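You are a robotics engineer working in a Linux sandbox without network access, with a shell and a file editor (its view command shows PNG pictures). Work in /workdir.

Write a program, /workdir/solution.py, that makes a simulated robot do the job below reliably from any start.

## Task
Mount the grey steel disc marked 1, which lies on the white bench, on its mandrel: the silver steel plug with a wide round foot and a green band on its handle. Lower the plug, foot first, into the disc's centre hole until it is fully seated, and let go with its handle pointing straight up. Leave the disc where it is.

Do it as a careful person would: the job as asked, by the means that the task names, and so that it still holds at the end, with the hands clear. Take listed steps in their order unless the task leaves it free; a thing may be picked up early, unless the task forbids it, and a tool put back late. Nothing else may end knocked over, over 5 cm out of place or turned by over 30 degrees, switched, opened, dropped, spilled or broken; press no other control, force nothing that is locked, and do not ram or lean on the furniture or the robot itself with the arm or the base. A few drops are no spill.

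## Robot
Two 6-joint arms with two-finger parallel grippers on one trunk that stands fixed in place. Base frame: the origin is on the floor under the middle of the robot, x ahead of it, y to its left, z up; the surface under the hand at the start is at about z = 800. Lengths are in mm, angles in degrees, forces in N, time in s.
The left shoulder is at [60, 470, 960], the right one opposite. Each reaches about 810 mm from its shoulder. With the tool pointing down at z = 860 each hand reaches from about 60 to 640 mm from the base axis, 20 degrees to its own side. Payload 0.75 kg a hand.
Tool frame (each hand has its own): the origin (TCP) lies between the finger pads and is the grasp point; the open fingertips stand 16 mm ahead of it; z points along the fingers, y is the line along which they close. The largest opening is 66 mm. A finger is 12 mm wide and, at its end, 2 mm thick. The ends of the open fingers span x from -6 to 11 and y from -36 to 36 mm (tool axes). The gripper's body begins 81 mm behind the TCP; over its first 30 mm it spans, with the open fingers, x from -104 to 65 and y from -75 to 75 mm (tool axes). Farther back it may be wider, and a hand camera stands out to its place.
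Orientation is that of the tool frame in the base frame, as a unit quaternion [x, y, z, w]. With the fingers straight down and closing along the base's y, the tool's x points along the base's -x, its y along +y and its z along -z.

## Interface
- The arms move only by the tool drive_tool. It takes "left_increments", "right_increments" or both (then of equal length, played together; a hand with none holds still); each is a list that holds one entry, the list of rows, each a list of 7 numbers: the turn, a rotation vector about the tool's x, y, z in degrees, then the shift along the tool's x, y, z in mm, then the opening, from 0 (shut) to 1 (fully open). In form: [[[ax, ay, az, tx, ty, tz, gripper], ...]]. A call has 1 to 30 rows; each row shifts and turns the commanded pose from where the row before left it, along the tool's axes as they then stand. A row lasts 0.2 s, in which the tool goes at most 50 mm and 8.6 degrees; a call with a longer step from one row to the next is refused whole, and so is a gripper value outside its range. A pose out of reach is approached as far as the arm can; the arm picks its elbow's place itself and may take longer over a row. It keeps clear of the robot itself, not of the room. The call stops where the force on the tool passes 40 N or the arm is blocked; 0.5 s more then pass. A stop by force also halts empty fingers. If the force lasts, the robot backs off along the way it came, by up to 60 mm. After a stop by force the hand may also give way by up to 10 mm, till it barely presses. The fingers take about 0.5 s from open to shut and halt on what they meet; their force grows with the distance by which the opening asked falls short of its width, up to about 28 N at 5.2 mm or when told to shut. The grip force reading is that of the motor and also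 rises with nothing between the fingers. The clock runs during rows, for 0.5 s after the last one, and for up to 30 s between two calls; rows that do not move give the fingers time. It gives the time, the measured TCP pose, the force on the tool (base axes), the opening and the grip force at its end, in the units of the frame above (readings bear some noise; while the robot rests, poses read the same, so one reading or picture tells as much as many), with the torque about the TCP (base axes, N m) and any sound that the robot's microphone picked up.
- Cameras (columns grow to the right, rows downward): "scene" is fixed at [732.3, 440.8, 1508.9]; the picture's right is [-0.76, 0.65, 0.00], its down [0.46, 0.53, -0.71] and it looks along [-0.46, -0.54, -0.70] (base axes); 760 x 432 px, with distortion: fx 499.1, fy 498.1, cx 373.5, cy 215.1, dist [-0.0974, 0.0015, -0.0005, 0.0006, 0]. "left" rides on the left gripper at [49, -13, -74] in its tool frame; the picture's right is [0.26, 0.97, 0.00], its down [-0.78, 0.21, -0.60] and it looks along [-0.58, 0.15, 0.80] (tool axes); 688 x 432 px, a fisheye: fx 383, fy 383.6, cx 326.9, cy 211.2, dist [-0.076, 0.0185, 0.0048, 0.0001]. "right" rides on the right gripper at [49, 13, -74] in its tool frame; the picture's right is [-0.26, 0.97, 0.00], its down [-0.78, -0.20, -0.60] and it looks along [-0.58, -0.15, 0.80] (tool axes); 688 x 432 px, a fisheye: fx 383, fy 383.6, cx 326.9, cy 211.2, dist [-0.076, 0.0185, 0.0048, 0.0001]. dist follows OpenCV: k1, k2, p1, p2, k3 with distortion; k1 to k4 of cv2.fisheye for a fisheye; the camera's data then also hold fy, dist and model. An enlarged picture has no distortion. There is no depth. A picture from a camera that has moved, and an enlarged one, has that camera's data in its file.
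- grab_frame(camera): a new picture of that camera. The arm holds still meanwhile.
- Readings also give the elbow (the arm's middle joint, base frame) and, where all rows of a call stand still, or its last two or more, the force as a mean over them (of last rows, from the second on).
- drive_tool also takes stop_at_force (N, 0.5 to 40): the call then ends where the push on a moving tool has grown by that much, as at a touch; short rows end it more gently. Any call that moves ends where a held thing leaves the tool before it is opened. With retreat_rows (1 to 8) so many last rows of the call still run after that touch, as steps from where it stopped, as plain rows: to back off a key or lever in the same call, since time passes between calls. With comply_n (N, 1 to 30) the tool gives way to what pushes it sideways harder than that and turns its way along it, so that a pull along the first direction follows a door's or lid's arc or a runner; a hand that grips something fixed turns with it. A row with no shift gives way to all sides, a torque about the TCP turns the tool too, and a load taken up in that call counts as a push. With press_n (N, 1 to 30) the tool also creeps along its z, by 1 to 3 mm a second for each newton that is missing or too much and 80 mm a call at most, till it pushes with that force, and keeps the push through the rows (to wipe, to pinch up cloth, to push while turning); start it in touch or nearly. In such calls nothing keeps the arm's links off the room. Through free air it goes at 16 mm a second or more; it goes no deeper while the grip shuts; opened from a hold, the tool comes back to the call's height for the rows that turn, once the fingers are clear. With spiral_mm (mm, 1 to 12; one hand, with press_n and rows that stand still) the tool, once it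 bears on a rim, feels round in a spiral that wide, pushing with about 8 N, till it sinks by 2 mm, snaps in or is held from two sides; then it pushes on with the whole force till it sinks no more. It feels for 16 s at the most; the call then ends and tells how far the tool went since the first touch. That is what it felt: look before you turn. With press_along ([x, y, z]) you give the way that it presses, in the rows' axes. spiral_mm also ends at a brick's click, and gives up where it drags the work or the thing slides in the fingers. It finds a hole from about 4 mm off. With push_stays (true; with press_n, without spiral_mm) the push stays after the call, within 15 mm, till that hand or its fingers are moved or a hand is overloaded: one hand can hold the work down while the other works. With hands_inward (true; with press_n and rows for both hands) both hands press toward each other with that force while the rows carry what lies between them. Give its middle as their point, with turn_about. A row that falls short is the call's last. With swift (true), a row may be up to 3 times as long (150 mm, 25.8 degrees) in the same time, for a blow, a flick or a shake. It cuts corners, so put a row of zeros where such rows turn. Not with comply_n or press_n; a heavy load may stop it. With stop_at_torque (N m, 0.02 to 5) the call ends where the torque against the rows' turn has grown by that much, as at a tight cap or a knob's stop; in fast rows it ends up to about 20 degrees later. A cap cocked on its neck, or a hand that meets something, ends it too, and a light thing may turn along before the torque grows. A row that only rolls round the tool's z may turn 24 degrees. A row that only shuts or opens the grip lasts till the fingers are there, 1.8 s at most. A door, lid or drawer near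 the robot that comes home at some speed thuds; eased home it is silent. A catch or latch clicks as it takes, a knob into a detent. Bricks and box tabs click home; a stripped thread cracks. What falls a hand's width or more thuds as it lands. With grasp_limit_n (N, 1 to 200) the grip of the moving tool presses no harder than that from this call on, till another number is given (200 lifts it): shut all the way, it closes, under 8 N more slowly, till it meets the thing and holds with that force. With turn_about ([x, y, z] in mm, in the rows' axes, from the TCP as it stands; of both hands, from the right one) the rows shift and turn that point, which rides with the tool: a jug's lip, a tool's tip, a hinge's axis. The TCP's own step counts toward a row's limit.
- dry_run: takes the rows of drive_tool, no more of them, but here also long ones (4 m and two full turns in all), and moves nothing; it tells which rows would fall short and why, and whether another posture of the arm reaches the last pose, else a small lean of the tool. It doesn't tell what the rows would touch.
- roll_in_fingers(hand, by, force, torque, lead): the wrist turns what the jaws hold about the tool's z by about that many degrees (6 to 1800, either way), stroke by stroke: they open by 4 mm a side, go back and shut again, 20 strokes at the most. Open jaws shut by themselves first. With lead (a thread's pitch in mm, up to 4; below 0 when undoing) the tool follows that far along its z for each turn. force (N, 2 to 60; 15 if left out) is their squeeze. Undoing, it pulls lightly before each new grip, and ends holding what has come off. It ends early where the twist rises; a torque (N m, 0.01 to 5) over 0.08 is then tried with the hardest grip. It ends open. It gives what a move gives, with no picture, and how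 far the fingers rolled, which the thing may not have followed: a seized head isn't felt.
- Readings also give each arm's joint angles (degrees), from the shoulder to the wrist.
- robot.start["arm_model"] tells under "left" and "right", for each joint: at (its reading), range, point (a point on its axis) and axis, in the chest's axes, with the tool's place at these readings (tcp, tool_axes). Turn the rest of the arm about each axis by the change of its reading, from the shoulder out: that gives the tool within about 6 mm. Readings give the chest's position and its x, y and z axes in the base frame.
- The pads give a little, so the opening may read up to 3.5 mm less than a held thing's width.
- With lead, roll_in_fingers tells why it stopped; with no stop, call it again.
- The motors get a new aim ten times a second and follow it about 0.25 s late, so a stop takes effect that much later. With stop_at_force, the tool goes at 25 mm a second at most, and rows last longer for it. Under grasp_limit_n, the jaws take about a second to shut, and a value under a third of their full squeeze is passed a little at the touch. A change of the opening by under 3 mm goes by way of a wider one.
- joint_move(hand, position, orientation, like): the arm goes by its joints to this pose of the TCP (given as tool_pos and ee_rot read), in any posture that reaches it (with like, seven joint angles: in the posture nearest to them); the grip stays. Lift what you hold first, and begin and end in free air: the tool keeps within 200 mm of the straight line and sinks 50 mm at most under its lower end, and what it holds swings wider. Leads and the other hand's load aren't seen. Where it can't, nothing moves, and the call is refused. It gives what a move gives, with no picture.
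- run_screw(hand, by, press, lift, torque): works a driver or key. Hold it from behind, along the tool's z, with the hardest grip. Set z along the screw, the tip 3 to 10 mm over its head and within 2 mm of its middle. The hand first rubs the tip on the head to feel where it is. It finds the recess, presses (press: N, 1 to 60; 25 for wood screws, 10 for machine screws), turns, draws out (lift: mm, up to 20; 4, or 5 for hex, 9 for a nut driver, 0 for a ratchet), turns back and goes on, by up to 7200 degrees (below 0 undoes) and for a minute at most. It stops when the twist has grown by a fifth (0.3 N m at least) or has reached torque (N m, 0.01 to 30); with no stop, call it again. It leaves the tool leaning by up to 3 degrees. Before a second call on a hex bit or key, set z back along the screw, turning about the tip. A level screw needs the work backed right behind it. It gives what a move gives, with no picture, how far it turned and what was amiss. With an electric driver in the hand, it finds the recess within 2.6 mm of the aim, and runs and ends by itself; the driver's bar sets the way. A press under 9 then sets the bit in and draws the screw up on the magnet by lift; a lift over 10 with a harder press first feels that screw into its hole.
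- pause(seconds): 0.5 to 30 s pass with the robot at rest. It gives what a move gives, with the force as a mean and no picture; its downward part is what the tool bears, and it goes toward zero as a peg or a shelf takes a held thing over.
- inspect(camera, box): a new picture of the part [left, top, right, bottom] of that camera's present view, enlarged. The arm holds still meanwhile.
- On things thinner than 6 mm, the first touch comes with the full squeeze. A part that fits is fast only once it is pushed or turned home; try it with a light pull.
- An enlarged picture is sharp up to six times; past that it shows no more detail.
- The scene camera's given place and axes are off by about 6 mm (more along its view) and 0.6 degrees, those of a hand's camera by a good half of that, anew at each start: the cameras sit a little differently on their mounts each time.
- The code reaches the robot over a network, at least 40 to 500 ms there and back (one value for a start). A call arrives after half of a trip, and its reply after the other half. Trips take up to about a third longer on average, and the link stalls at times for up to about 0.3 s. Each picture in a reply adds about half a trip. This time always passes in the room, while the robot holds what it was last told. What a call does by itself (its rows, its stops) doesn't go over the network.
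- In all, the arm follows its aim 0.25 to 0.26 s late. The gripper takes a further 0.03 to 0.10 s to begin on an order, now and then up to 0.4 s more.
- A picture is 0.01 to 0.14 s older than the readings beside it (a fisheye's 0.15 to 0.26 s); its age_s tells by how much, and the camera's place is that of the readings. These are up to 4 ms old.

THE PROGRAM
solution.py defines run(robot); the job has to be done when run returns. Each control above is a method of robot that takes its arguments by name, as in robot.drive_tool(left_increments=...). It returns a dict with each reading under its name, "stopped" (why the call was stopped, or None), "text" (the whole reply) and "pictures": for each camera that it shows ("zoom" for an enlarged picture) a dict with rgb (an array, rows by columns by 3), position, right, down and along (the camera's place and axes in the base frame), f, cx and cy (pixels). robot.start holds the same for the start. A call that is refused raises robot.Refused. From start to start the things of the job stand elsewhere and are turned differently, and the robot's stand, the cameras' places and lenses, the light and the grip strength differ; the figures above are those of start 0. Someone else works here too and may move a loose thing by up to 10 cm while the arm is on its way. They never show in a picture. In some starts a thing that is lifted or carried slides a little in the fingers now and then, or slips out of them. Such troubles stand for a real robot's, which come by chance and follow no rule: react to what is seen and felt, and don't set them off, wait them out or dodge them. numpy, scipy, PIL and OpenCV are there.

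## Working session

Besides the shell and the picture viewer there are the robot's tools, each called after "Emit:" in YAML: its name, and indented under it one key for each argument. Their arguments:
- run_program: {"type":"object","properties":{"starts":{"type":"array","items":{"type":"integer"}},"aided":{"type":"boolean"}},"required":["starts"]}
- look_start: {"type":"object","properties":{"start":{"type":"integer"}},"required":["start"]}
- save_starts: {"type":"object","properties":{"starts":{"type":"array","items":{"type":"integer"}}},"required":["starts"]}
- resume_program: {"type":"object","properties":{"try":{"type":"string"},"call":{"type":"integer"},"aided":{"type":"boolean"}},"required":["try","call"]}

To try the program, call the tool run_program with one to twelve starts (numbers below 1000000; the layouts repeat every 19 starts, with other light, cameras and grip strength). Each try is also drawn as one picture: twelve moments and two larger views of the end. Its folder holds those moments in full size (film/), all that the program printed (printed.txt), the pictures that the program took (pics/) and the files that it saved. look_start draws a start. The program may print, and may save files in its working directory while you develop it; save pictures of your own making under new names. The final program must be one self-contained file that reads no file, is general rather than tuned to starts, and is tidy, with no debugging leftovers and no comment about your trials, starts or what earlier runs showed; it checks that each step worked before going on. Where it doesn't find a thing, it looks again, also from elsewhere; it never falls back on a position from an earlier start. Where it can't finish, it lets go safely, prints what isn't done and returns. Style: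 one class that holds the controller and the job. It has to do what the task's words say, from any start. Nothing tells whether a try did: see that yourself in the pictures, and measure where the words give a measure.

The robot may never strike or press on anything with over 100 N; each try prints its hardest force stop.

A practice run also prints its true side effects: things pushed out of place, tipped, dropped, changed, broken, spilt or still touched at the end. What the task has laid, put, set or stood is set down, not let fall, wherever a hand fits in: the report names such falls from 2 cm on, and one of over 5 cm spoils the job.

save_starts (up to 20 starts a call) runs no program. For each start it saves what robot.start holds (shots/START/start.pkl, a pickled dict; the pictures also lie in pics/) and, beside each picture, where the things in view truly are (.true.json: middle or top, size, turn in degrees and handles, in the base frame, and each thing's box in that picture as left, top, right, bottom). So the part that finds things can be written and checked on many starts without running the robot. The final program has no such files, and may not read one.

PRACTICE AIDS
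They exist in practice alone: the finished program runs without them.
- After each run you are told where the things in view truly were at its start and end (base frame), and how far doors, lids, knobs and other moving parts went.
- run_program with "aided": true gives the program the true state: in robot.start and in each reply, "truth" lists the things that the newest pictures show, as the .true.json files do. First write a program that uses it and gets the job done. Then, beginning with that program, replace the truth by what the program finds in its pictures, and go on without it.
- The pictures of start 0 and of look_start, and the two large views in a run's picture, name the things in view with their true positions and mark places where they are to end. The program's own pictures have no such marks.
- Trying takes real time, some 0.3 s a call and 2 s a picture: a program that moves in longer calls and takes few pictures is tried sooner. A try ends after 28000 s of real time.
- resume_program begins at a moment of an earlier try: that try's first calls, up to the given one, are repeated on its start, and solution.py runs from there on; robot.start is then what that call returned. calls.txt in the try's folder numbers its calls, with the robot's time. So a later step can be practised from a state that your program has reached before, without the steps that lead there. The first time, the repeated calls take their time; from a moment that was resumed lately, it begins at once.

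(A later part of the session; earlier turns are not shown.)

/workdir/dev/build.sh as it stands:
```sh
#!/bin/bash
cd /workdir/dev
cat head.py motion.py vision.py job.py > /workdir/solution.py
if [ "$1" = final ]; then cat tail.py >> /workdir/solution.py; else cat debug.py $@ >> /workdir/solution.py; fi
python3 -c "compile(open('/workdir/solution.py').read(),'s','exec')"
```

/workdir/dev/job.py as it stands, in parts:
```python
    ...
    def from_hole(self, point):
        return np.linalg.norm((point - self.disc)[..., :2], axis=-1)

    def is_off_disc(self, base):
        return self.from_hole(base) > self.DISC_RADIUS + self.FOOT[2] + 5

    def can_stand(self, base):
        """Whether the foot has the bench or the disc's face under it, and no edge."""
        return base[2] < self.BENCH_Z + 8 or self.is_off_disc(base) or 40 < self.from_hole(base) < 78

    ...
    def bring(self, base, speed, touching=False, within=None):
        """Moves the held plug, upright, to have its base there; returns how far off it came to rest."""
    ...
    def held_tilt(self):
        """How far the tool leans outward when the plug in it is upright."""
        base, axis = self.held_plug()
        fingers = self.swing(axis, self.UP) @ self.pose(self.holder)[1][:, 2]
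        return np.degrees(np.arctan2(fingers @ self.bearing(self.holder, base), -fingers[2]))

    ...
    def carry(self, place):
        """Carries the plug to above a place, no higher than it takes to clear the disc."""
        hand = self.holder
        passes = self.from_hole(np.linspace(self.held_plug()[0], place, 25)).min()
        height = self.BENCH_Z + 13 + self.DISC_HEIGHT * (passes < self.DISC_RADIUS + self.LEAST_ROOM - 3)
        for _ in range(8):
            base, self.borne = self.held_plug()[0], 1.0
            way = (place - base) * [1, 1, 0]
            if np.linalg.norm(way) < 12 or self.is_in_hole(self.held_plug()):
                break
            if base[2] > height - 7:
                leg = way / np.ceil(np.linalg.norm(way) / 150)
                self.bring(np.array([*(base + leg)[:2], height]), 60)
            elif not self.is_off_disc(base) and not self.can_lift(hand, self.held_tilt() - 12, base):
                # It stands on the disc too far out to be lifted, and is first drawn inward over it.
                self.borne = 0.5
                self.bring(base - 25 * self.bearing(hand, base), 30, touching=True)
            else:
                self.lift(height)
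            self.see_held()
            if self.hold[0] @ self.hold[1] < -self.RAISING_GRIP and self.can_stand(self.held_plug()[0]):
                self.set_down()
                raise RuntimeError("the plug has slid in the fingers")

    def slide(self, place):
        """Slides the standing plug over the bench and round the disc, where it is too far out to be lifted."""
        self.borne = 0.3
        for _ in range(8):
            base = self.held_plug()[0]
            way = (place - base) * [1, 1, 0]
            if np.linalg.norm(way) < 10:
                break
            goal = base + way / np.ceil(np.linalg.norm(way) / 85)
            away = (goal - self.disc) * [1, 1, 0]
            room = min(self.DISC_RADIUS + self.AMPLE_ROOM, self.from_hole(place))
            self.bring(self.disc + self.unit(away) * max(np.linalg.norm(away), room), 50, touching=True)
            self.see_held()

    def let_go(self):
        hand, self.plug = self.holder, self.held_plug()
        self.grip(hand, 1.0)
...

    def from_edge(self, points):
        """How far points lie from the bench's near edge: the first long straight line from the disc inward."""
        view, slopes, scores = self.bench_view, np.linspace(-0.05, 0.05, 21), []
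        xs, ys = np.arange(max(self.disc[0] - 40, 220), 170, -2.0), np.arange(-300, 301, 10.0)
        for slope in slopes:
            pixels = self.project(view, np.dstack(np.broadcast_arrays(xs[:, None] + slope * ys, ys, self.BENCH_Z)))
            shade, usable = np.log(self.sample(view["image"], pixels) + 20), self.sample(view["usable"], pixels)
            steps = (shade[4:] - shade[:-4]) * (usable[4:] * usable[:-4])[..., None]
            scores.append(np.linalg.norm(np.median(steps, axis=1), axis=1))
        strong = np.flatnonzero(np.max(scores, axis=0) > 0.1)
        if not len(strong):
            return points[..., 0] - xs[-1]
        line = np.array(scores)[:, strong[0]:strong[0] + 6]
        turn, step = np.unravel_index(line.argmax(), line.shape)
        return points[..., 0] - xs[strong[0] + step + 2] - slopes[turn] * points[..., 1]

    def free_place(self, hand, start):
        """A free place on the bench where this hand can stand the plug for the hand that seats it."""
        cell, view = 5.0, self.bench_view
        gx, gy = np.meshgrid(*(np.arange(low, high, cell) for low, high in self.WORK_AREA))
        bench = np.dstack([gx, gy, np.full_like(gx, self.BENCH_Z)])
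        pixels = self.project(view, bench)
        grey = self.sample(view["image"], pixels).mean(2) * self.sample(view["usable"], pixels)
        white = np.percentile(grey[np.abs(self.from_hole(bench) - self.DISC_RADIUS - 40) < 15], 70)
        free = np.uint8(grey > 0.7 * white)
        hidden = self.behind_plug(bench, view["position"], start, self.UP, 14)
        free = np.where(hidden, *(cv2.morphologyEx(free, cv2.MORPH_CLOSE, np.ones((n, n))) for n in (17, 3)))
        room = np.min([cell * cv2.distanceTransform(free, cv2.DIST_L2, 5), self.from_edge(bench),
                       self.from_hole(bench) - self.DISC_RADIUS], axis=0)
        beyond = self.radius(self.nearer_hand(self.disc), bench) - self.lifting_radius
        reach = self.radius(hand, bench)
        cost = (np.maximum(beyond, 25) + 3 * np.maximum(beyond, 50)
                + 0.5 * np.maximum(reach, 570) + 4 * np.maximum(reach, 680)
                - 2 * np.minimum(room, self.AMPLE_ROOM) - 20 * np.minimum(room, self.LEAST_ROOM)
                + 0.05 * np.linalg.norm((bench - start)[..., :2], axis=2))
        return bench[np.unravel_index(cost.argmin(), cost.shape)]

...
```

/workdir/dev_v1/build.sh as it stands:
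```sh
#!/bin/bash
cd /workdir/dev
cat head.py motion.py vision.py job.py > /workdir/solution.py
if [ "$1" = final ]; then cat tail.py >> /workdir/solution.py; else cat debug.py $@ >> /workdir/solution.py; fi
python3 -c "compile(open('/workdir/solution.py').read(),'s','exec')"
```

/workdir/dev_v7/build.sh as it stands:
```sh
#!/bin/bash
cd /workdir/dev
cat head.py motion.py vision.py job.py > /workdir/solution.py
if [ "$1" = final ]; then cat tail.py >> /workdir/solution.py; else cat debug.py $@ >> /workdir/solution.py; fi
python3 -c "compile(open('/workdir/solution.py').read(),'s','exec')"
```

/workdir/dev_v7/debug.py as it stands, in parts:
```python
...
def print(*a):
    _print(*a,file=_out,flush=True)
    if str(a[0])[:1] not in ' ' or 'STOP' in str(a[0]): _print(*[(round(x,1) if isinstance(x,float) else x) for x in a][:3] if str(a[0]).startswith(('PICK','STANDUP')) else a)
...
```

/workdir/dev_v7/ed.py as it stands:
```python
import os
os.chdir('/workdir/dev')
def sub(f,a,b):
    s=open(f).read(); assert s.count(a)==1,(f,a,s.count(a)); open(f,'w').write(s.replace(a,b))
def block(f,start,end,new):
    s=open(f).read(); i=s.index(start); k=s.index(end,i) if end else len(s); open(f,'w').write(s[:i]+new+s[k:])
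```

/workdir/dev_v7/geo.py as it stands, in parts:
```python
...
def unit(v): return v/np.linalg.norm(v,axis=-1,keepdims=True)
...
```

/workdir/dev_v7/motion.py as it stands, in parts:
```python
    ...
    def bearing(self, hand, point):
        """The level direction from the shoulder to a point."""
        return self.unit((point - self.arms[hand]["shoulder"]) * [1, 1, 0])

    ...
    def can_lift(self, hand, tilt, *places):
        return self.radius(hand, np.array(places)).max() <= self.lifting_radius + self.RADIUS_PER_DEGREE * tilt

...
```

```bash
cd /workdir && cut -c1-260 runs/037_start575/dbg.txt | sed -n '/^PICK left/,$p' | head -110
```

```text
PICK left 42.0 (62.0,) (array([373.3, -32.5, 799.6]), array([-0., -0.,  1.]))
 c31 t=50.2 mv l [296.2  85.3 980. ] d=318 err [-0.6 -0.5 -1.1] [ 0.1 -0.  -1.3] lead [-0.1 -0.3 -1.   0.6 -0.2 -0.7] q3,5=118,22 F[-6.1, 13.2, -1.3] w65.8 
   plug v10_c32.jpg (array([374.7, -32.3, 792.7]), array([ 0.1, -2.3]), '163/0.88') bore=[371.0, -39.0, 857.0]/0 stee=[461.0, 95.0, 809.0]/0 cpu 0.1 
 c33 t=53.3 mv l [345.2   8.6 925.2] d=107 err [2.5 0.8 1.8] [-0.1  0.1 -0.6] lead [-0.  -0.2 -0.6 -0.1 -0.4  0.2] q3,5=100,21 F[-8.6, 14.8, -1.0] w65.8 
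   plug v11_c34.jpg (array([377.6, -37.5, 799.7]), array([-0. ,  0.1]), '164/0.90') bore=[371.0, -39.0, 857.0]/0 stee=[461.0, 95.0, 809.0]/0 cpu 0.2 
 c35 t=56.9 mv l [377.6 -37.3 862. ] d=86 err [ 0.3  1.3 -0.4] [ 0.2  0.1 -1. ] lead [-0.1 -0.2 -0.8 -0.2 -0.5  0.5] q3,5=89,18 F[-9.4, 15.1, 2.7] w65.8 
   plug v12_c36.jpg (array([379.4, -35.6, 800.2]), array([-0.1,  0.1]), '170/0.94') bore=[371.0, -39.0, 857.0]/0 stee=[461.0, 95.0, 809.0]/0 cpu 0.2 
 c37 grip left 0.0 21.7 32.6 [380.  -35.4 861.8] twist [ 0.8 -1.8 -0.7] 2.4
SEAT
 c38 t=61.7 mv l [380.  -35.4 892.8] d=31 err [ -1.6   3.4 -25.4] [ 2.   1.3 -0.1] lead [ 0.  -6.9 -1.1 -0.2 -0.3  0.1] q3,5=87,22 F[9.0, -16.4, -29.4] w21.7 
Trouble: the arm does not lift the plug here.
HANDOVER
   disc v13_c39.jpg [(array([466.5,  82.4, 798.6]), array([-0.5,  0.3]), '251/0.90')] 
   PLACE ('left', array([376.3, -29.9, 805.7])) [390. 225. 800.] [411, 769]
   STOP drive_tool stopped in row 3 (left hand): the force on the tool passed its limit at 40 N (the readings [[-11.5, 18.4, -3.6], [2.7, -1.3, 3.0]] bore=[364.0, -31.0, 858.0]/0 stee=[461.0, 95.0, 809.0]/0
Trouble: stopped in row 3 (left hand): the force on the tool passed its limit at 40 N (the readings are from after the stop); the commanded pose is now the measured one.
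HANDOVER
   disc v14_c41.jpg [(array([466.6,  82.4, 798.6]), array([-0.5,  0.3]), '252/0.90')] 
   PLACE ('left', array([372.3, -24.2, 800.4])) [390. 225. 800.] [411, 769]
 c43 t=68.6 mv l [311.1  40.5 861.8] d=93 err [ 2.1 -0.   0.5] [ 0.1 -0.3  0.2] lead [ 0.1 -2.8  0.1  3.4 -0.4 -3.1] q3,5=115,5 F[9.8, -14.4, -8.5] w22.0 T
   plug v15_c44.jpg (array([312.7,  37.1, 800.2]), array([-2.4,  2.7]), '152/0.84') bore=[301.0, 36.0, 858.0]/4 stee=[461.0, 95.0, 809.0]/0 cpu 0.2 
      hold [39.5 -2.3 48. ] [-35.6  -0.5]
 c45 t=72.1 mv l [309.2 104.7 862.1] d=64 err [-2.9 -2.6  0.5] [-0.2  0.   0.4] lead [-0.7 -2.4 -0.   0.5  0.  -0.5] q3,5=125,6 F[5.9, -14.5, -8.1] w19.8 T
   plug v16_c46.jpg (array([309.5,  92.7, 800.7]), array([-8.6, 12.5]), '148/0.89') bore=[292.0, 102.0, 856.0]/15 stee=[461.0, 95.0, 809.0]/0 cpu 0.1 
      hold [31.1 -1.8 54.4] [-22.6  -0.9]
 c47 t=75.8 mv l [337.9 167.7 862.3] d=73 err [-1.8 -1.   0. ] [-0.4  0.1  0.1] lead [-0.3 -0.2 -1.  -0.4  0.4 -0.2] q3,5=121,27 F[-9.0, 6.9, -1.6] w19.9 T
   plug v17_c48.jpg (array([329.2, 168.9, 800.4]), array([0.1, 0.7]), '149/0.89') bore=[324.0, 168.0, 858.0]/0 stee=[461.0, 95.0, 809.0]/0 cpu 0.1 
      hold [30.5 -2.3 54.4] [-22.4  -0.7]
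 c49 t=79.7 mv l [397.3 223.5 861.9] d=83 err [-2.3 -1.2  0.7] [0.  0.1 0. ] lead [-0.5 -0.2 -0.9  0.2 -0.2 -0.5] q3,5=119,28 F[-14.1, 8.9, -0.4] w19.8 T
   plug v18_c50.jpg (array([386.8, 223.1, 800.5]), array([0.5, 0.7]), '142/0.86') bore=[382.0, 223.0, 858.0]/0 stee=[461.0, 95.0, 809.0]/0 cpu 0.1 
      hold [30.8 -3.4 54.4] [-22.3   0.2]
 c51 t=82.4 mv l [394.5 221.5 850.1] d=13 err [ 4.4 -0.7 12. ] [-1.  -1.1 -0.2] lead [ 0.2  1.1  0.3  0.1 -0.5 -0.2] q3,5=120,26 F[-0.4, 2.1, 18.5] w19.5 T
 c52 grip left 1.0 65.8 0.1 [395.7 222.4 852.8] twist [ 0.8 -1.8 -0.7] 2.4
 c53 t=87.5 mv l [395.7 222.4 980. ] d=127 err [-0.6  1.   0.2] [ 0.1 -0.1 -0.1] lead [ 0.  -1.6 -1.   0.3  0.1 -0.2] q3,5=109,50 F[-0.9, 1.0, -9.6] w65.8 
PICK left 42.0 (62.0,) (array([392.5, 221.4, 799.8]), array([-0.,  0.,  1.]))
 c54 t=89.8 mv l [275.6 309.1 980. ] d=147 err [0.4 0.1 2.8] [-0.3 -0.4 -0.6] lead [ 0.1 -0.6  0.  -0.  -0.3 -0. ] q3,5=149,29 F[10.0, -5.0, 4.5] w65.8 
   plug v19_c55.jpg (array([386.1, 216.5, 798.8]), array([0.3, 0.1]), '157/0.85') bore=[384.0, 221.0, 857.0]/0 stee=[461.0, 95.0, 809.0]/0 cpu 0.1 
 c56 t=92.9 mv l [342.2 251.7 925.2] d=105 err [0.  0.4 0.3] [-0.3 -0.1 -1. ] lead [ 0.4 -0.  -1.1 -2.5  0.1  2.6] q3,5=141,10 F[-10.0, 5.9, -0.1] w65.8 
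   plug v20_c57.jpg (array([391.7, 222.4, 801. ]), array([-0.4, -0.2]), '163/0.89') bore=[384.0, 221.0, 857.0]/0 stee=[461.0, 95.0, 809.0]/0 cpu 0.1 
 c58 t=96.4 mv l [390.8 221.9 862. ] d=85 err [1.9 2.9 0.8] [ 0.1 -0.3 -1. ] lead [ 0.3  0.1 -1.1 -3.3 -0.   3.4] q3,5=134,-2 F[-9.6, 7.8, 4.4] w65.8 
   plug v21_c59.jpg (array([392.9, 225.6, 800.6]), array([-0.5, -0.5]), '169/0.93') bore=[384.0, 221.0, 857.0]/0 stee=[461.0, 95.0, 809.0]/0 cpu 0.1 
 c60 grip left 0.0 22.1 32.6 [393.  223.6 862.3] twist [ 1.4 -1.7 -1.3] 1.8
SEAT
 c61 t=101.4 mv l [393.  223.6 893.3] d=31 err [-0.1  0.   0.5] [ 0.1 -0.2 -0.2] lead [ 0.1 -2.6 -1.3  0.8 -0.4 -0.6] q3,5=133,4 F[-0.6, 1.9, -19.4] w22.1 
   plug v22_c62.jpg (array([389.9, 221.1, 831.5]), array([-0.1,  0.4]), '157/0.87') bore=[382.0, 218.0, 889.0]/0 stee=[461.0, 95.0, 809.0]/0 cpu 0.1 
      hold [42.4 -3.3 45.7] [-38.2  -0.3]
 c63 t=104.9 mv l [431.2 153.8 893.3] d=80 err [ 1.4 -2.1  1.2] [-0.2  0.  -0.5] lead [ 0.1 -1.1 -0.8 -0.7 -0.6  0.5] q3,5=116,10 F[-14.0, 10.5, -6.2] w22.1 
   plug v23_c64.jpg (array([429.6, 149.8, 832.2]), array([-0. ,  0.2]), '157/0.87') bore=[422.0, 147.0, 890.0]/1 stee=[461.0, 95.0, 809.0]/0 cpu 0.1 
      hold [42.4 -2.9 45.8] [-38.2  -0.3]
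 c65 t=108.4 mv l [469.2  84.2 893.4] d=77 err [-0.8 -0.1 -0.5] [-0.1 -0.1 -0.2] lead [ 0.1 -1.1 -1.3 -0.3 -0.1 -0. ] q3,5=98,17 F[-13.4, 13.6, -5.0] w22.1 
   plug v24_c66.jpg (array([465.5,  82.6, 830.2]), array([-0.2,  0. ]), '151/0.83') bore=[458.0, 79.0, 888.0]/1 stee=[461.0, 95.0, 809.0]/0 cpu 0.1 
      hold [42.6 -2.8 46. ] [-38.1  -0.4]
   plug v25_c67.jpg (array([465.6,  82.5, 830.3]), array([-0.2,  0. ]), '131/0.84') bore=[458.0, 79.0, 888.0]/1 stee=[461.0, 95.0, 809.0]/0 cpu 0.1 
      hold [42.4 -2.8 46. ] [-38.2  -0.4]
   disc v25_c67.jpg [(array([468.5,  97.3, 799.2]), array([0.9, 0.6]), '95/0.94')] 
      REL [ -3.4 -15.1  31.1] [-1.1 -0.6]
 c68 t=111.9 mv l [471.8 101.  885.5] d=19 err [-2.3 -1.4 -1.3] [0.  0.3 2.4] lead [-0.2 -3.7 -0.3 -0.8 -0.6  0.8] q3,5=100,15 F[14.9, -15.4, -13.0] w22.1 
 c69 t=113.3 mv l [471.8 101.  885.5] d=3 err [ 1.   0.7 -0.1] [-0.  -0.2  2.8] lead [ 0.  -2.4 -1.3 -0.1 -0.2  0.1] q3,5=100,15 F[-7.5, 7.0, -12.1] w22.1 
 c70 t=114.6 mv l [471.8 101.  885.5] d=1 err [ 0.6 -0.2  0.3] [ 0.  -0.3  2.5] lead [ 0.2 -2.4 -1.2 -0.1 -0.2 -0.1] q3,5=100,15 F[-0.6, 0.7, -9.8] w22.1 
   plug v26_c71.jpg (array([469.8,  99.2, 823.3]), array([-0.4,  0.1]), '136/0.87') bore=[462.0, 96.0, 880.0]/0 stee=[461.0, 95.0, 809.0]/0 cpu 0.1 
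      hold [42.4 -2.7 45.9] [-38.   -0.4]
   disc v26_c71.jpg [(array([470. ,  98.4, 799.9]), array([-0.,  0.]), '98/0.91')] 
      REL [-0.2  0.8 23.4] [-0.4  0.1]
 c72 t=117.8 mv l [471.8 101.  872.5] d=13 err [-0.4  0.2  0.7] [-0.  -0.1  0.1] lead [ 0.2 -0.9 -0.4 -0.9 -0.5  1.3] q3,5=101,13 F[0.6, -2.0, 1.0] w22.1 T
   plug v27_c73.jpg (array([469.3,  98.8, 810.6]), array([-1.4,  1.1]), '128/0.82') bore=[460.0, 96.0, 867.0]/2 stee=[461.0, 95.0, 809.0]/0 cpu 0.1 
      hold [41.6 -2.8 46.8] [-36.8  -0.4]
   disc v27_c73.jpg [(array([470.2,  98.9, 800.1]), array([-0., -0.]), '61/1.00')] 
      REL [-0.8 -0.1 10.5] [-1.3  1.1]
 c74 t=121.0 mv l [476.6  97.1 868. ] d=8 err [-1.5  0.4 -0.8] [-0.2  0.1  0.2] lead [ 0.1 -1.  -1.6 -1.  -0.2  1. ] q3,5=100,13 F[-15.9, 14.0, -3.1] w20.2 T
 c75 t=123.3 mv l [472.1 100.7 856.3] d=12 err [ 3.9 -3.2 10.7] [-1.  -1.   0.2] lead [ 0.1 -0.4  0.3 -0.8 -0.4  0.5] q3,5=101,11 F[3.0, -4.2, 8.7] w20.2 T
   plug v28_c76.jpg (array([469.8,  99.3, 803.5]), array([ 0.8, -1.2]), '125/0.80') bore=[462.0, 94.0, 861.0]/1 stee=[461.0, 95.0, 809.0]/0 cpu 0.1 
      hold [47.6 -2.4 42.4] [-40.1  -0.7]
   disc v28_c76.jpg [(array([471.7,  98.8, 799.6]), array([-0. , -0.1]), '55/0.98')] 
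      REL [-1.9  0.5  3.9] [ 0.8 -1.1]
 c77 t=126.3 mv l [472.4 102.  862.5] d=8 err [ 1.7 -2.5  3.1] [-0.5 -0.6  0.1] lead [ 0.  -3.7  0.  -0.5 -0.1  0.7] q3,5=102,9 F[19.2, -18.8, -15.7] w20.2 T
 c78 t=128.7 mv l [474.4  99.4 854.6] d=11 err [ 1.3 -1.4 10.1] [-1.1 -0.8  0. ] lead [ 0.2 -0.  -1.4 -3.1 -0.1  3.2] q3,5=102,8 F[-13.3, 13.6, 7.4] w20.2 T
   plug v29_c79.jpg (array([470. ,  99.1, 801. ]), array([ 0.2, -0.6]), '133/0.85') bore=[461.0, 95.0, 858.0]/1 stee=[461.0, 95.0, 809.0]/0 cpu 0.1 
      hold [48.2 -2.2 42. ] [-40.5  -1.1]
   disc v29_c79.jpg [(array([471.8,  99. , 800.2]), array([-0., -0.]), '53/1.00')] 
      REL [-1.8  0.1  0.8] [ 0.2 -0.6]
 c80 grip left 1.0 65.8 0.0 [475.7  97.7 864.6] twist [ 0.7 -2.  -0.7] 2.7
 c81 t=135.1 mv l [475.7  97.7 980. ] d=115 err [-0.7 -1.1 -2.1] [ 0.2  0.  -0.1] lead [-0.1 -2.3 -1.1 -0.3  0.1  0.4] q3,5=94,27 F[-1.0, 0.1, -9.9] w65.8 
 c82 t=137.7 mv l [375.2 186.  960. ] d=135 err [ 0.6 -0.2 -2.6] [0. 0. 0.] lead [ 0.2 -1.9 -0.1 -0.1  0.4  0.3] q3,5=102,57 F[13.3, -10.4, -1.3] w65.8 
   plug v30_c83.jpg (array([457.8,  86.5, 800.4]), array([1.4, 1.2]), '141/0.89') bore=[461.0, 95.0, 857.0]/0 stee=[461.0, 95.0, 809.0]/0 cpu 0.1 
   disc v30_c83.jpg [(array([458.2,  86.3, 800. ]), array([1.2, 1.4]), '140/0.93')] 
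      REL [-0.4  0.2  0.5] [ 0.3 -0.2]
   plug v30_c83.jpg (array([457.8,  86.5, 800.5]), array([1.4, 1.2]), '141/0.89') bore=[461.0, 95.0, 857.0]/0 stee=[461.0, 95.0, 809.0]/0 cpu 0.1 
The foot is 0.5 mm above the bottom, 0.5 mm off centre, leaning 0.3 degrees.
 c84 t=141.2 mv l [ 300.   390.  1070.2] d=245 err [ 2.   1.6 -0.2] [-0.2  0.1 -0.2] lead [ 0.6 -1.3 -0.7 -0.3  0.1  0.6] q3,5=108,93 F[0.5, -2.8, -9.3] w65.8 
Done: the plug is seated in the disc marked 1.
```

View /workdir/runs/037_start575/film.png

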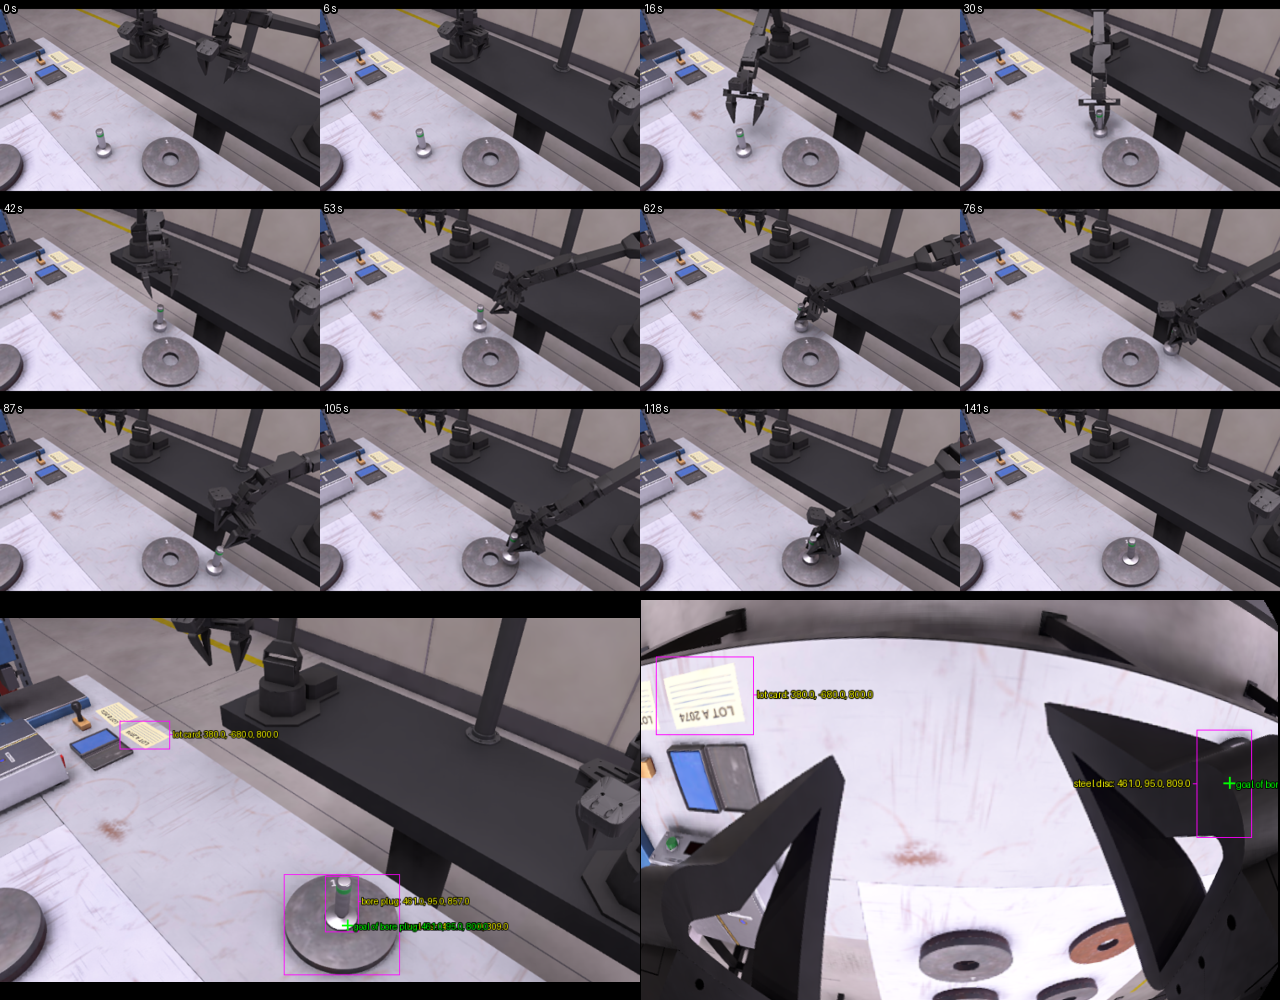

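```bash
cd /workdir && cat > /tmp/e3.py <<'EOF'
import sys; sys.path.insert(0,'/workdir/dev')
from ed import *
sub('job.py','''            if base[2] > height - 7:
                leg = way / np.ceil(np.linalg.norm(way) / 150)
                self.bring(np.array([*(base + leg)[:2], height]), 60)
            elif not self.is_off_disc(base) and not self.can_lift(hand, self.held_tilt() - 12, base):
                # It stands on the disc too far out to be lifted, and is first drawn inward over it.
                self.borne = 0.5
                self.bring(base - 25 * self.bearing(hand, base), 30, touching=True)
''','''            nearer = base - 25 * self.bearing(hand, base)
            if base[2] > height - 7:
                leg = way / np.ceil(np.linalg.norm(way) / 150)
                self.bring(np.array([*(base + leg)[:2], height]), 60)
            elif (not self.can_lift(hand, self.held_tilt() - 9, base)
                  and (self.is_on_bench(nearer) or not self.is_off_disc(base))):
                # It stands too far out to be lifted with ease, and is first drawn inward.
                self.borne = 0.5
                self.bring(nearer, 30, touching=True)
''')
sub('job.py','''            away = (goal - self.disc) * [1, 1, 0]
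            room = min(self.DISC_RADIUS + self.AMPLE_ROOM, self.from_hole(place))
            self.bring(self.disc + self.unit(away) * max(np.linalg.norm(away), room), 50, touching=True)
''','''            room = min(self.DISC_RADIUS + self.AMPLE_ROOM, self.from_hole(place))
            goal = self.disc + self.unit((goal - self.disc) * [1, 1, 0]) * max(self.from_hole(goal), room)
            if not self.is_on_bench(goal):
                return self.carry(place)
            self.bring(goal, 50, touching=True)
''')
s=open('job.py').read()
i=s.index('    def from_edge('); k=s.index('    def free_place(')
fe=s[i:k]; s=s[:i]+s[k:]
s=s.replace('    def is_off_disc(self, base):', fe+'    def is_off_disc(self, base):')
s=s.replace('    def can_stand(self, base):','''    def is_on_bench(self, base):
        return self.is_off_disc(base) and self.from_edge(base) > 15

    def can_stand(self, base):''')
open('job.py','w').write(s)
EOF
python3 /tmp/e3.py && dev/build.sh && sed -n '/def carry/,/def let_go/p' dev/job.py; python3 -c "print([s for s in range(500,700) if s%19==5])"
```

```text
    def carry(self, place):
        """Carries the plug to above a place, no higher than it takes to clear the disc."""
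        hand = self.holder
        passes = self.from_hole(np.linspace(self.held_plug()[0], place, 25)).min()
        height = self.BENCH_Z + 13 + self.DISC_HEIGHT * (passes < self.DISC_RADIUS + self.LEAST_ROOM - 3)
        for _ in range(8):
            base, self.borne = self.held_plug()[0], 1.0
            way = (place - base) * [1, 1, 0]
            if np.linalg.norm(way) < 12 or self.is_in_hole(self.held_plug()):
                break
            nearer = base - 25 * self.bearing(hand, base)
            if base[2] > height - 7:
                leg = way / np.ceil(np.linalg.norm(way) / 150)
                self.bring(np.array([*(base + leg)[:2], height]), 60)
            elif (not self.can_lift(hand, self.held_tilt() - 9, base)
                  and (self.is_on_bench(nearer) or not self.is_off_disc(base))):
                # It stands too far out to be lifted with ease, and is first drawn inward.
                self.borne = 0.5
                self.bring(nearer, 30, touching=True)
            else:
                self.lift(height)
            self.see_held()
            if self.hold[0] @ self.hold[1] < -self.RAISING_GRIP and self.can_stand(self.held_plug()[0]):
                self.set_down()
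                raise RuntimeError("the plug has slid in the fingers")

    def slide(self, place):
        """Slides the standing plug over the bench and round the disc, where it is too far out to be lifted."""
        self.borne = 0.3
        for _ in range(8):
            base = self.held_plug()[0]
            way = (place - base) * [1, 1, 0]
            if np.linalg.norm(way) < 10:
                break
            goal = base + way / np.ceil(np.linalg.norm(way) / 85)
            room = min(self.DISC_RADIUS + self.AMPLE_ROOM, self.from_hole(place))
            goal = self.disc + self.unit((goal - self.disc) * [1, 1, 0]) * max(self.from_hole(goal), room)
            if not self.is_on_bench(goal):
                return self.carry(place)
            self.bring(goal, 50, touching=True)
            self.see_held()

    def let_go(self):
[518, 537, 556, 575, 594, 613, 632, 651, 670, 689]
```

Emit:
run_program:
  starts: [575,518,537,556,594,577,596]
  aided: true

```text
start 575: the program ran to its end; ended at 174 s after 111 calls; force stops 0; side effects: none; picture: runs/038_start575/film.png
truly, at the start (base frame, mm): bore plug middle [595.0, -98.0, 857.0], turned 98.0 degrees; bore of disc one top [461.0, 95.0, 800.0], turned 108.0 degrees; steel disc middle [461.0, 95.0, 809.0], turned 142.0 degrees
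truly, at the end (base frame, mm): bore plug middle [461.0, 95.0, 857.0], turned 142.0 degrees; bore of disc one top [461.0, 95.0, 800.0], turned 108.0 degrees; lot card middle [380.0, -680.0, 800.0]; steel disc middle [461.0, 95.0, 809.0], turned 141.0 degrees
PICK right 40
HANDOVER
PICK left 42.0
SEAT
HANDOVER
PICK left 29.8
SEAT
The foot is 0.5 mm above the bottom, 0.5 mm off centre, leaning 0.4 degrees.
Done: the plug is seated in the disc marked 1.

start 518: the program ran to its end; ended at 115 s after 75 calls; force stops 0; side effects: none; picture: runs/038_start518/film.png
truly, at the start (base frame, mm): bore plug middle [595.0, -98.0, 857.0], turned 98.0 degrees; bore of disc one top [461.0, 95.0, 800.0], turned 108.0 degrees; steel disc middle [461.0, 95.0, 809.0], turned 142.0 degrees
truly, at the end (base frame, mm): bore plug middle [461.0, 95.0, 857.0], turned 129.0 degrees; bore of disc one top [461.0, 95.0, 800.0], turned 108.0 degrees; lot card middle [380.0, -680.0, 800.0]; steel disc middle [461.0, 95.0, 809.0], turned 141.0 degrees
PICK right 40
HANDOVER
PICK left 42.0
SEAT
The foot is 1.2 mm above the bottom, 1.1 mm off centre, leaning 0.3 degrees.
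Done: the plug is seated in the disc marked 1.

start 537: the program ran to its end; ended at 109 s after 61 calls; force stops 0; side effects: none; picture: runs/038_start537/film.png
truly, at the start (base frame, mm): bore plug middle [595.0, -98.0, 857.0], turned 98.0 degrees; bore of disc one top [461.0, 95.0, 800.0], turned 108.0 degrees; steel disc middle [461.0, 95.0, 809.0], turned 141.0 degrees
truly, at the end (base frame, mm): bore plug middle [461.0, 95.0, 857.0], turned 130.0 degrees; bore of disc one top [461.0, 95.0, 800.0], turned 108.0 degrees; lot card middle [380.0, -680.0, 800.0]; steel disc middle [461.0, 95.0, 809.0], turned 141.0 degrees
PICK right 40
HANDOVER
PICK left 39.0
SEAT
The foot is 1.0 mm above the bottom, 0.9 mm off centre, leaning 0.4 degrees.
Done: the plug is seated in the disc marked 1.

start 556: the program ran to its end; ended at 79 s after 53 calls; force stops 0; side effects: none; picture: runs/038_start556/film.png
truly, at the start (base frame, mm): bore plug middle [595.0, -98.0, 857.0], turned 98.0 degrees; bore of disc one top [461.0, 95.0, 800.0], turned 108.0 degrees; lot card middle [380.0, -680.0, 800.0]; steel disc middle [461.0, 95.0, 809.0], turned 141.0 degrees; lot card middle [380.0, -840.0, 801.0]; rubber stamp middle [480.0, -850.0, 837.0], turned -90.0 degrees; ink pad middle [500.0, -690.0, 808.0], turned 0.0 degrees; demagnetiser switch middle [609.0, -661.0, 839.0], turned to 8.0 degrees (shut 8.0, open -8.0); demagnetiser start key middle [609.0, -814.0, 840.0], slid to -0.0 (shut 0.0, open 4.0); lot letter wheel middle [553.0, -1050.0, 926.0], turned to -60.0 degrees (shut -60.0, open 60.0); press ram middle [582.0, -1050.0, 956.0], slid to 0.0 (shut 0.0, open 45.0)
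truly, at the end (base frame, mm): bore plug middle [461.0, 95.0, 857.0], turned 129.0 degrees; bore of disc one top [461.0, 95.0, 800.0], turned 108.0 degrees; lot card middle [380.0, -680.0, 800.0]; steel disc middle [461.0, 95.0, 809.0], turned 141.0 degrees
truly, parts that move: demagnetiser switch turns from 8 (shut) to -8 (open) degrees: 8 at the start, 8 to 8 on the way, 8 at the end; demagnetiser start key slides from 0 (shut) to 4 (open) mm: -0 at the start, -0 to -0 on the way, -0 at the end; lot letter wheel turns from -60 (shut) to 60 (open) degrees: -60 at the start, -60 to -60 on the way, -60 at the end; press ram slides from 0 (shut) to 45 (open) mm: 0 at the start, 0 to 0 on the way, 0 at the end
PICK right 35
HANDOVER
PICK left 42.0
SEAT
The foot is 0.6 mm above the bottom, 0.5 mm off centre, leaning 0.3 degrees.
Done: the plug is seated in the disc marked 1.

start 594: the program ran to its end; ended at 88 s after 61 calls; force stops 0; side effects: none; picture: runs/038_start594/film.png
truly, at the start (base frame, mm): bore plug middle [595.0, -98.0, 857.0], turned 98.0 degrees; bore of disc one top [461.0, 95.0, 800.0], turned 108.0 degrees; steel disc middle [461.0, 95.0, 809.0], turned 141.0 degrees
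truly, at the end (base frame, mm): bore plug middle [461.0, 95.0, 857.0], turned 129.0 degrees; bore of disc one top [461.0, 95.0, 800.0], turned 108.0 degrees; lot card middle [380.0, -680.0, 800.0]; steel disc middle [461.0, 95.0, 809.0], turned 141.0 degrees
PICK right 35
HANDOVER
PICK left 42.0
SEAT
The foot is 0.5 mm above the bottom, 0.5 mm off centre, leaning 0.4 degrees.
Done: the plug is seated in the disc marked 1.

start 577: the program ran to its end; ended at 106 s after 70 calls; force stops 0; side effects: none; picture: runs/038_start577/film.png
truly, at the start (base frame, mm): bore plug middle [577.0, -106.0, 857.0], turned -52.0 degrees; bore of disc one top [395.0, 137.0, 800.0], turned -46.0 degrees; steel disc middle [395.0, 137.0, 809.0], turned -13.0 degrees
truly, at the end (base frame, mm): bore plug middle [395.0, 137.0, 857.0], turned -1.0 degrees; bore of disc one top [395.0, 137.0, 800.0], turned -46.0 degrees; steel disc middle [395.0, 137.0, 809.0], turned -13.0 degrees; lot card middle [330.0, -680.0, 800.0]; ink pad middle [450.0, -690.0, 808.0], turned 0.0 degrees; demagnetiser switch middle [560.0, -661.0, 839.0], turned to 8.0 degrees (shut 8.0, open -8.0)
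truly, parts that move: demagnetiser switch turns from 8 (shut) to -8 (open) degrees: 8 at the start, 8 to 8 on the way, 8 at the end
PICK right 30
HANDOVER
PICK left 26.6
SEAT
The foot is -0.5 mm above the bottom, 0.2 mm off centre, leaning 0.8 degrees.
Done: the plug is seated in the disc marked 1.

start 596: the program ran to its end; ended at 121 s after 69 calls; force stops 0; side effects: none; picture: runs/038_start596/film.png
truly, at the start (base frame, mm): bore plug middle [577.0, -106.0, 857.0], turned -52.0 degrees; bore of disc one top [395.0, 137.0, 800.0], turned -46.0 degrees; lot card middle [330.0, -680.0, 800.0]; lot card middle [330.0, -840.0, 801.0]; steel disc middle [395.0, 137.0, 809.0], turned -13.0 degrees; ink pad middle [450.0, -690.0, 808.0], turned 0.0 degrees; rubber stamp middle [430.0, -850.0, 837.0], turned -90.0 degrees; demagnetiser switch middle [559.0, -661.0, 839.0], turned to 8.0 degrees (shut 8.0, open -8.0); demagnetiser start key middle [559.0, -814.0, 840.0], slid to -0.0 (shut 0.0, open 4.0); lot letter wheel middle [503.0, -1050.0, 926.0], turned to -60.0 degrees (shut -60.0, open 60.0); press ram middle [532.0, -1050.0, 956.0], slid to 0.0 (shut 0.0, open 45.0); demagnetiser middle [675.0, -746.0, 845.0], turned -90.0 degrees
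truly, at the end (base frame, mm): bore plug middle [395.0, 137.0, 857.0], turned -4.0 degrees; bore of disc one top [395.0, 137.0, 800.0], turned -46.0 degrees; steel disc middle [395.0, 137.0, 809.0], turned -13.0 degrees; lot card middle [330.0, -680.0, 800.0]; ink pad middle [450.0, -690.0, 808.0], turned 0.0 degrees
truly, parts that move: demagnetiser switch turns from 8 (shut) to -8 (open) degrees: 8 at the start, 8 to 8 on the way, 8 at the end; demagnetiser start key slides from 0 (shut) to 4 (open) mm: -0 at the start, -0 to -0 on the way, -0 at the end; lot letter wheel turns from -60 (shut) to 60 (open) degrees: -60 at the start, -60 to -60 on the way, -60 at the end; press ram slides from 0 (shut) to 45 (open) mm: 0 at the start, 0 to 0 on the way, 0 at the end
PICK right 25
HANDOVER
PICK left 26.1
SEAT
The foot is 0.5 mm above the bottom, 0.7 mm off centre, leaning 0.4 degrees.
Done: the plug is seated in the disc marked 1.
```

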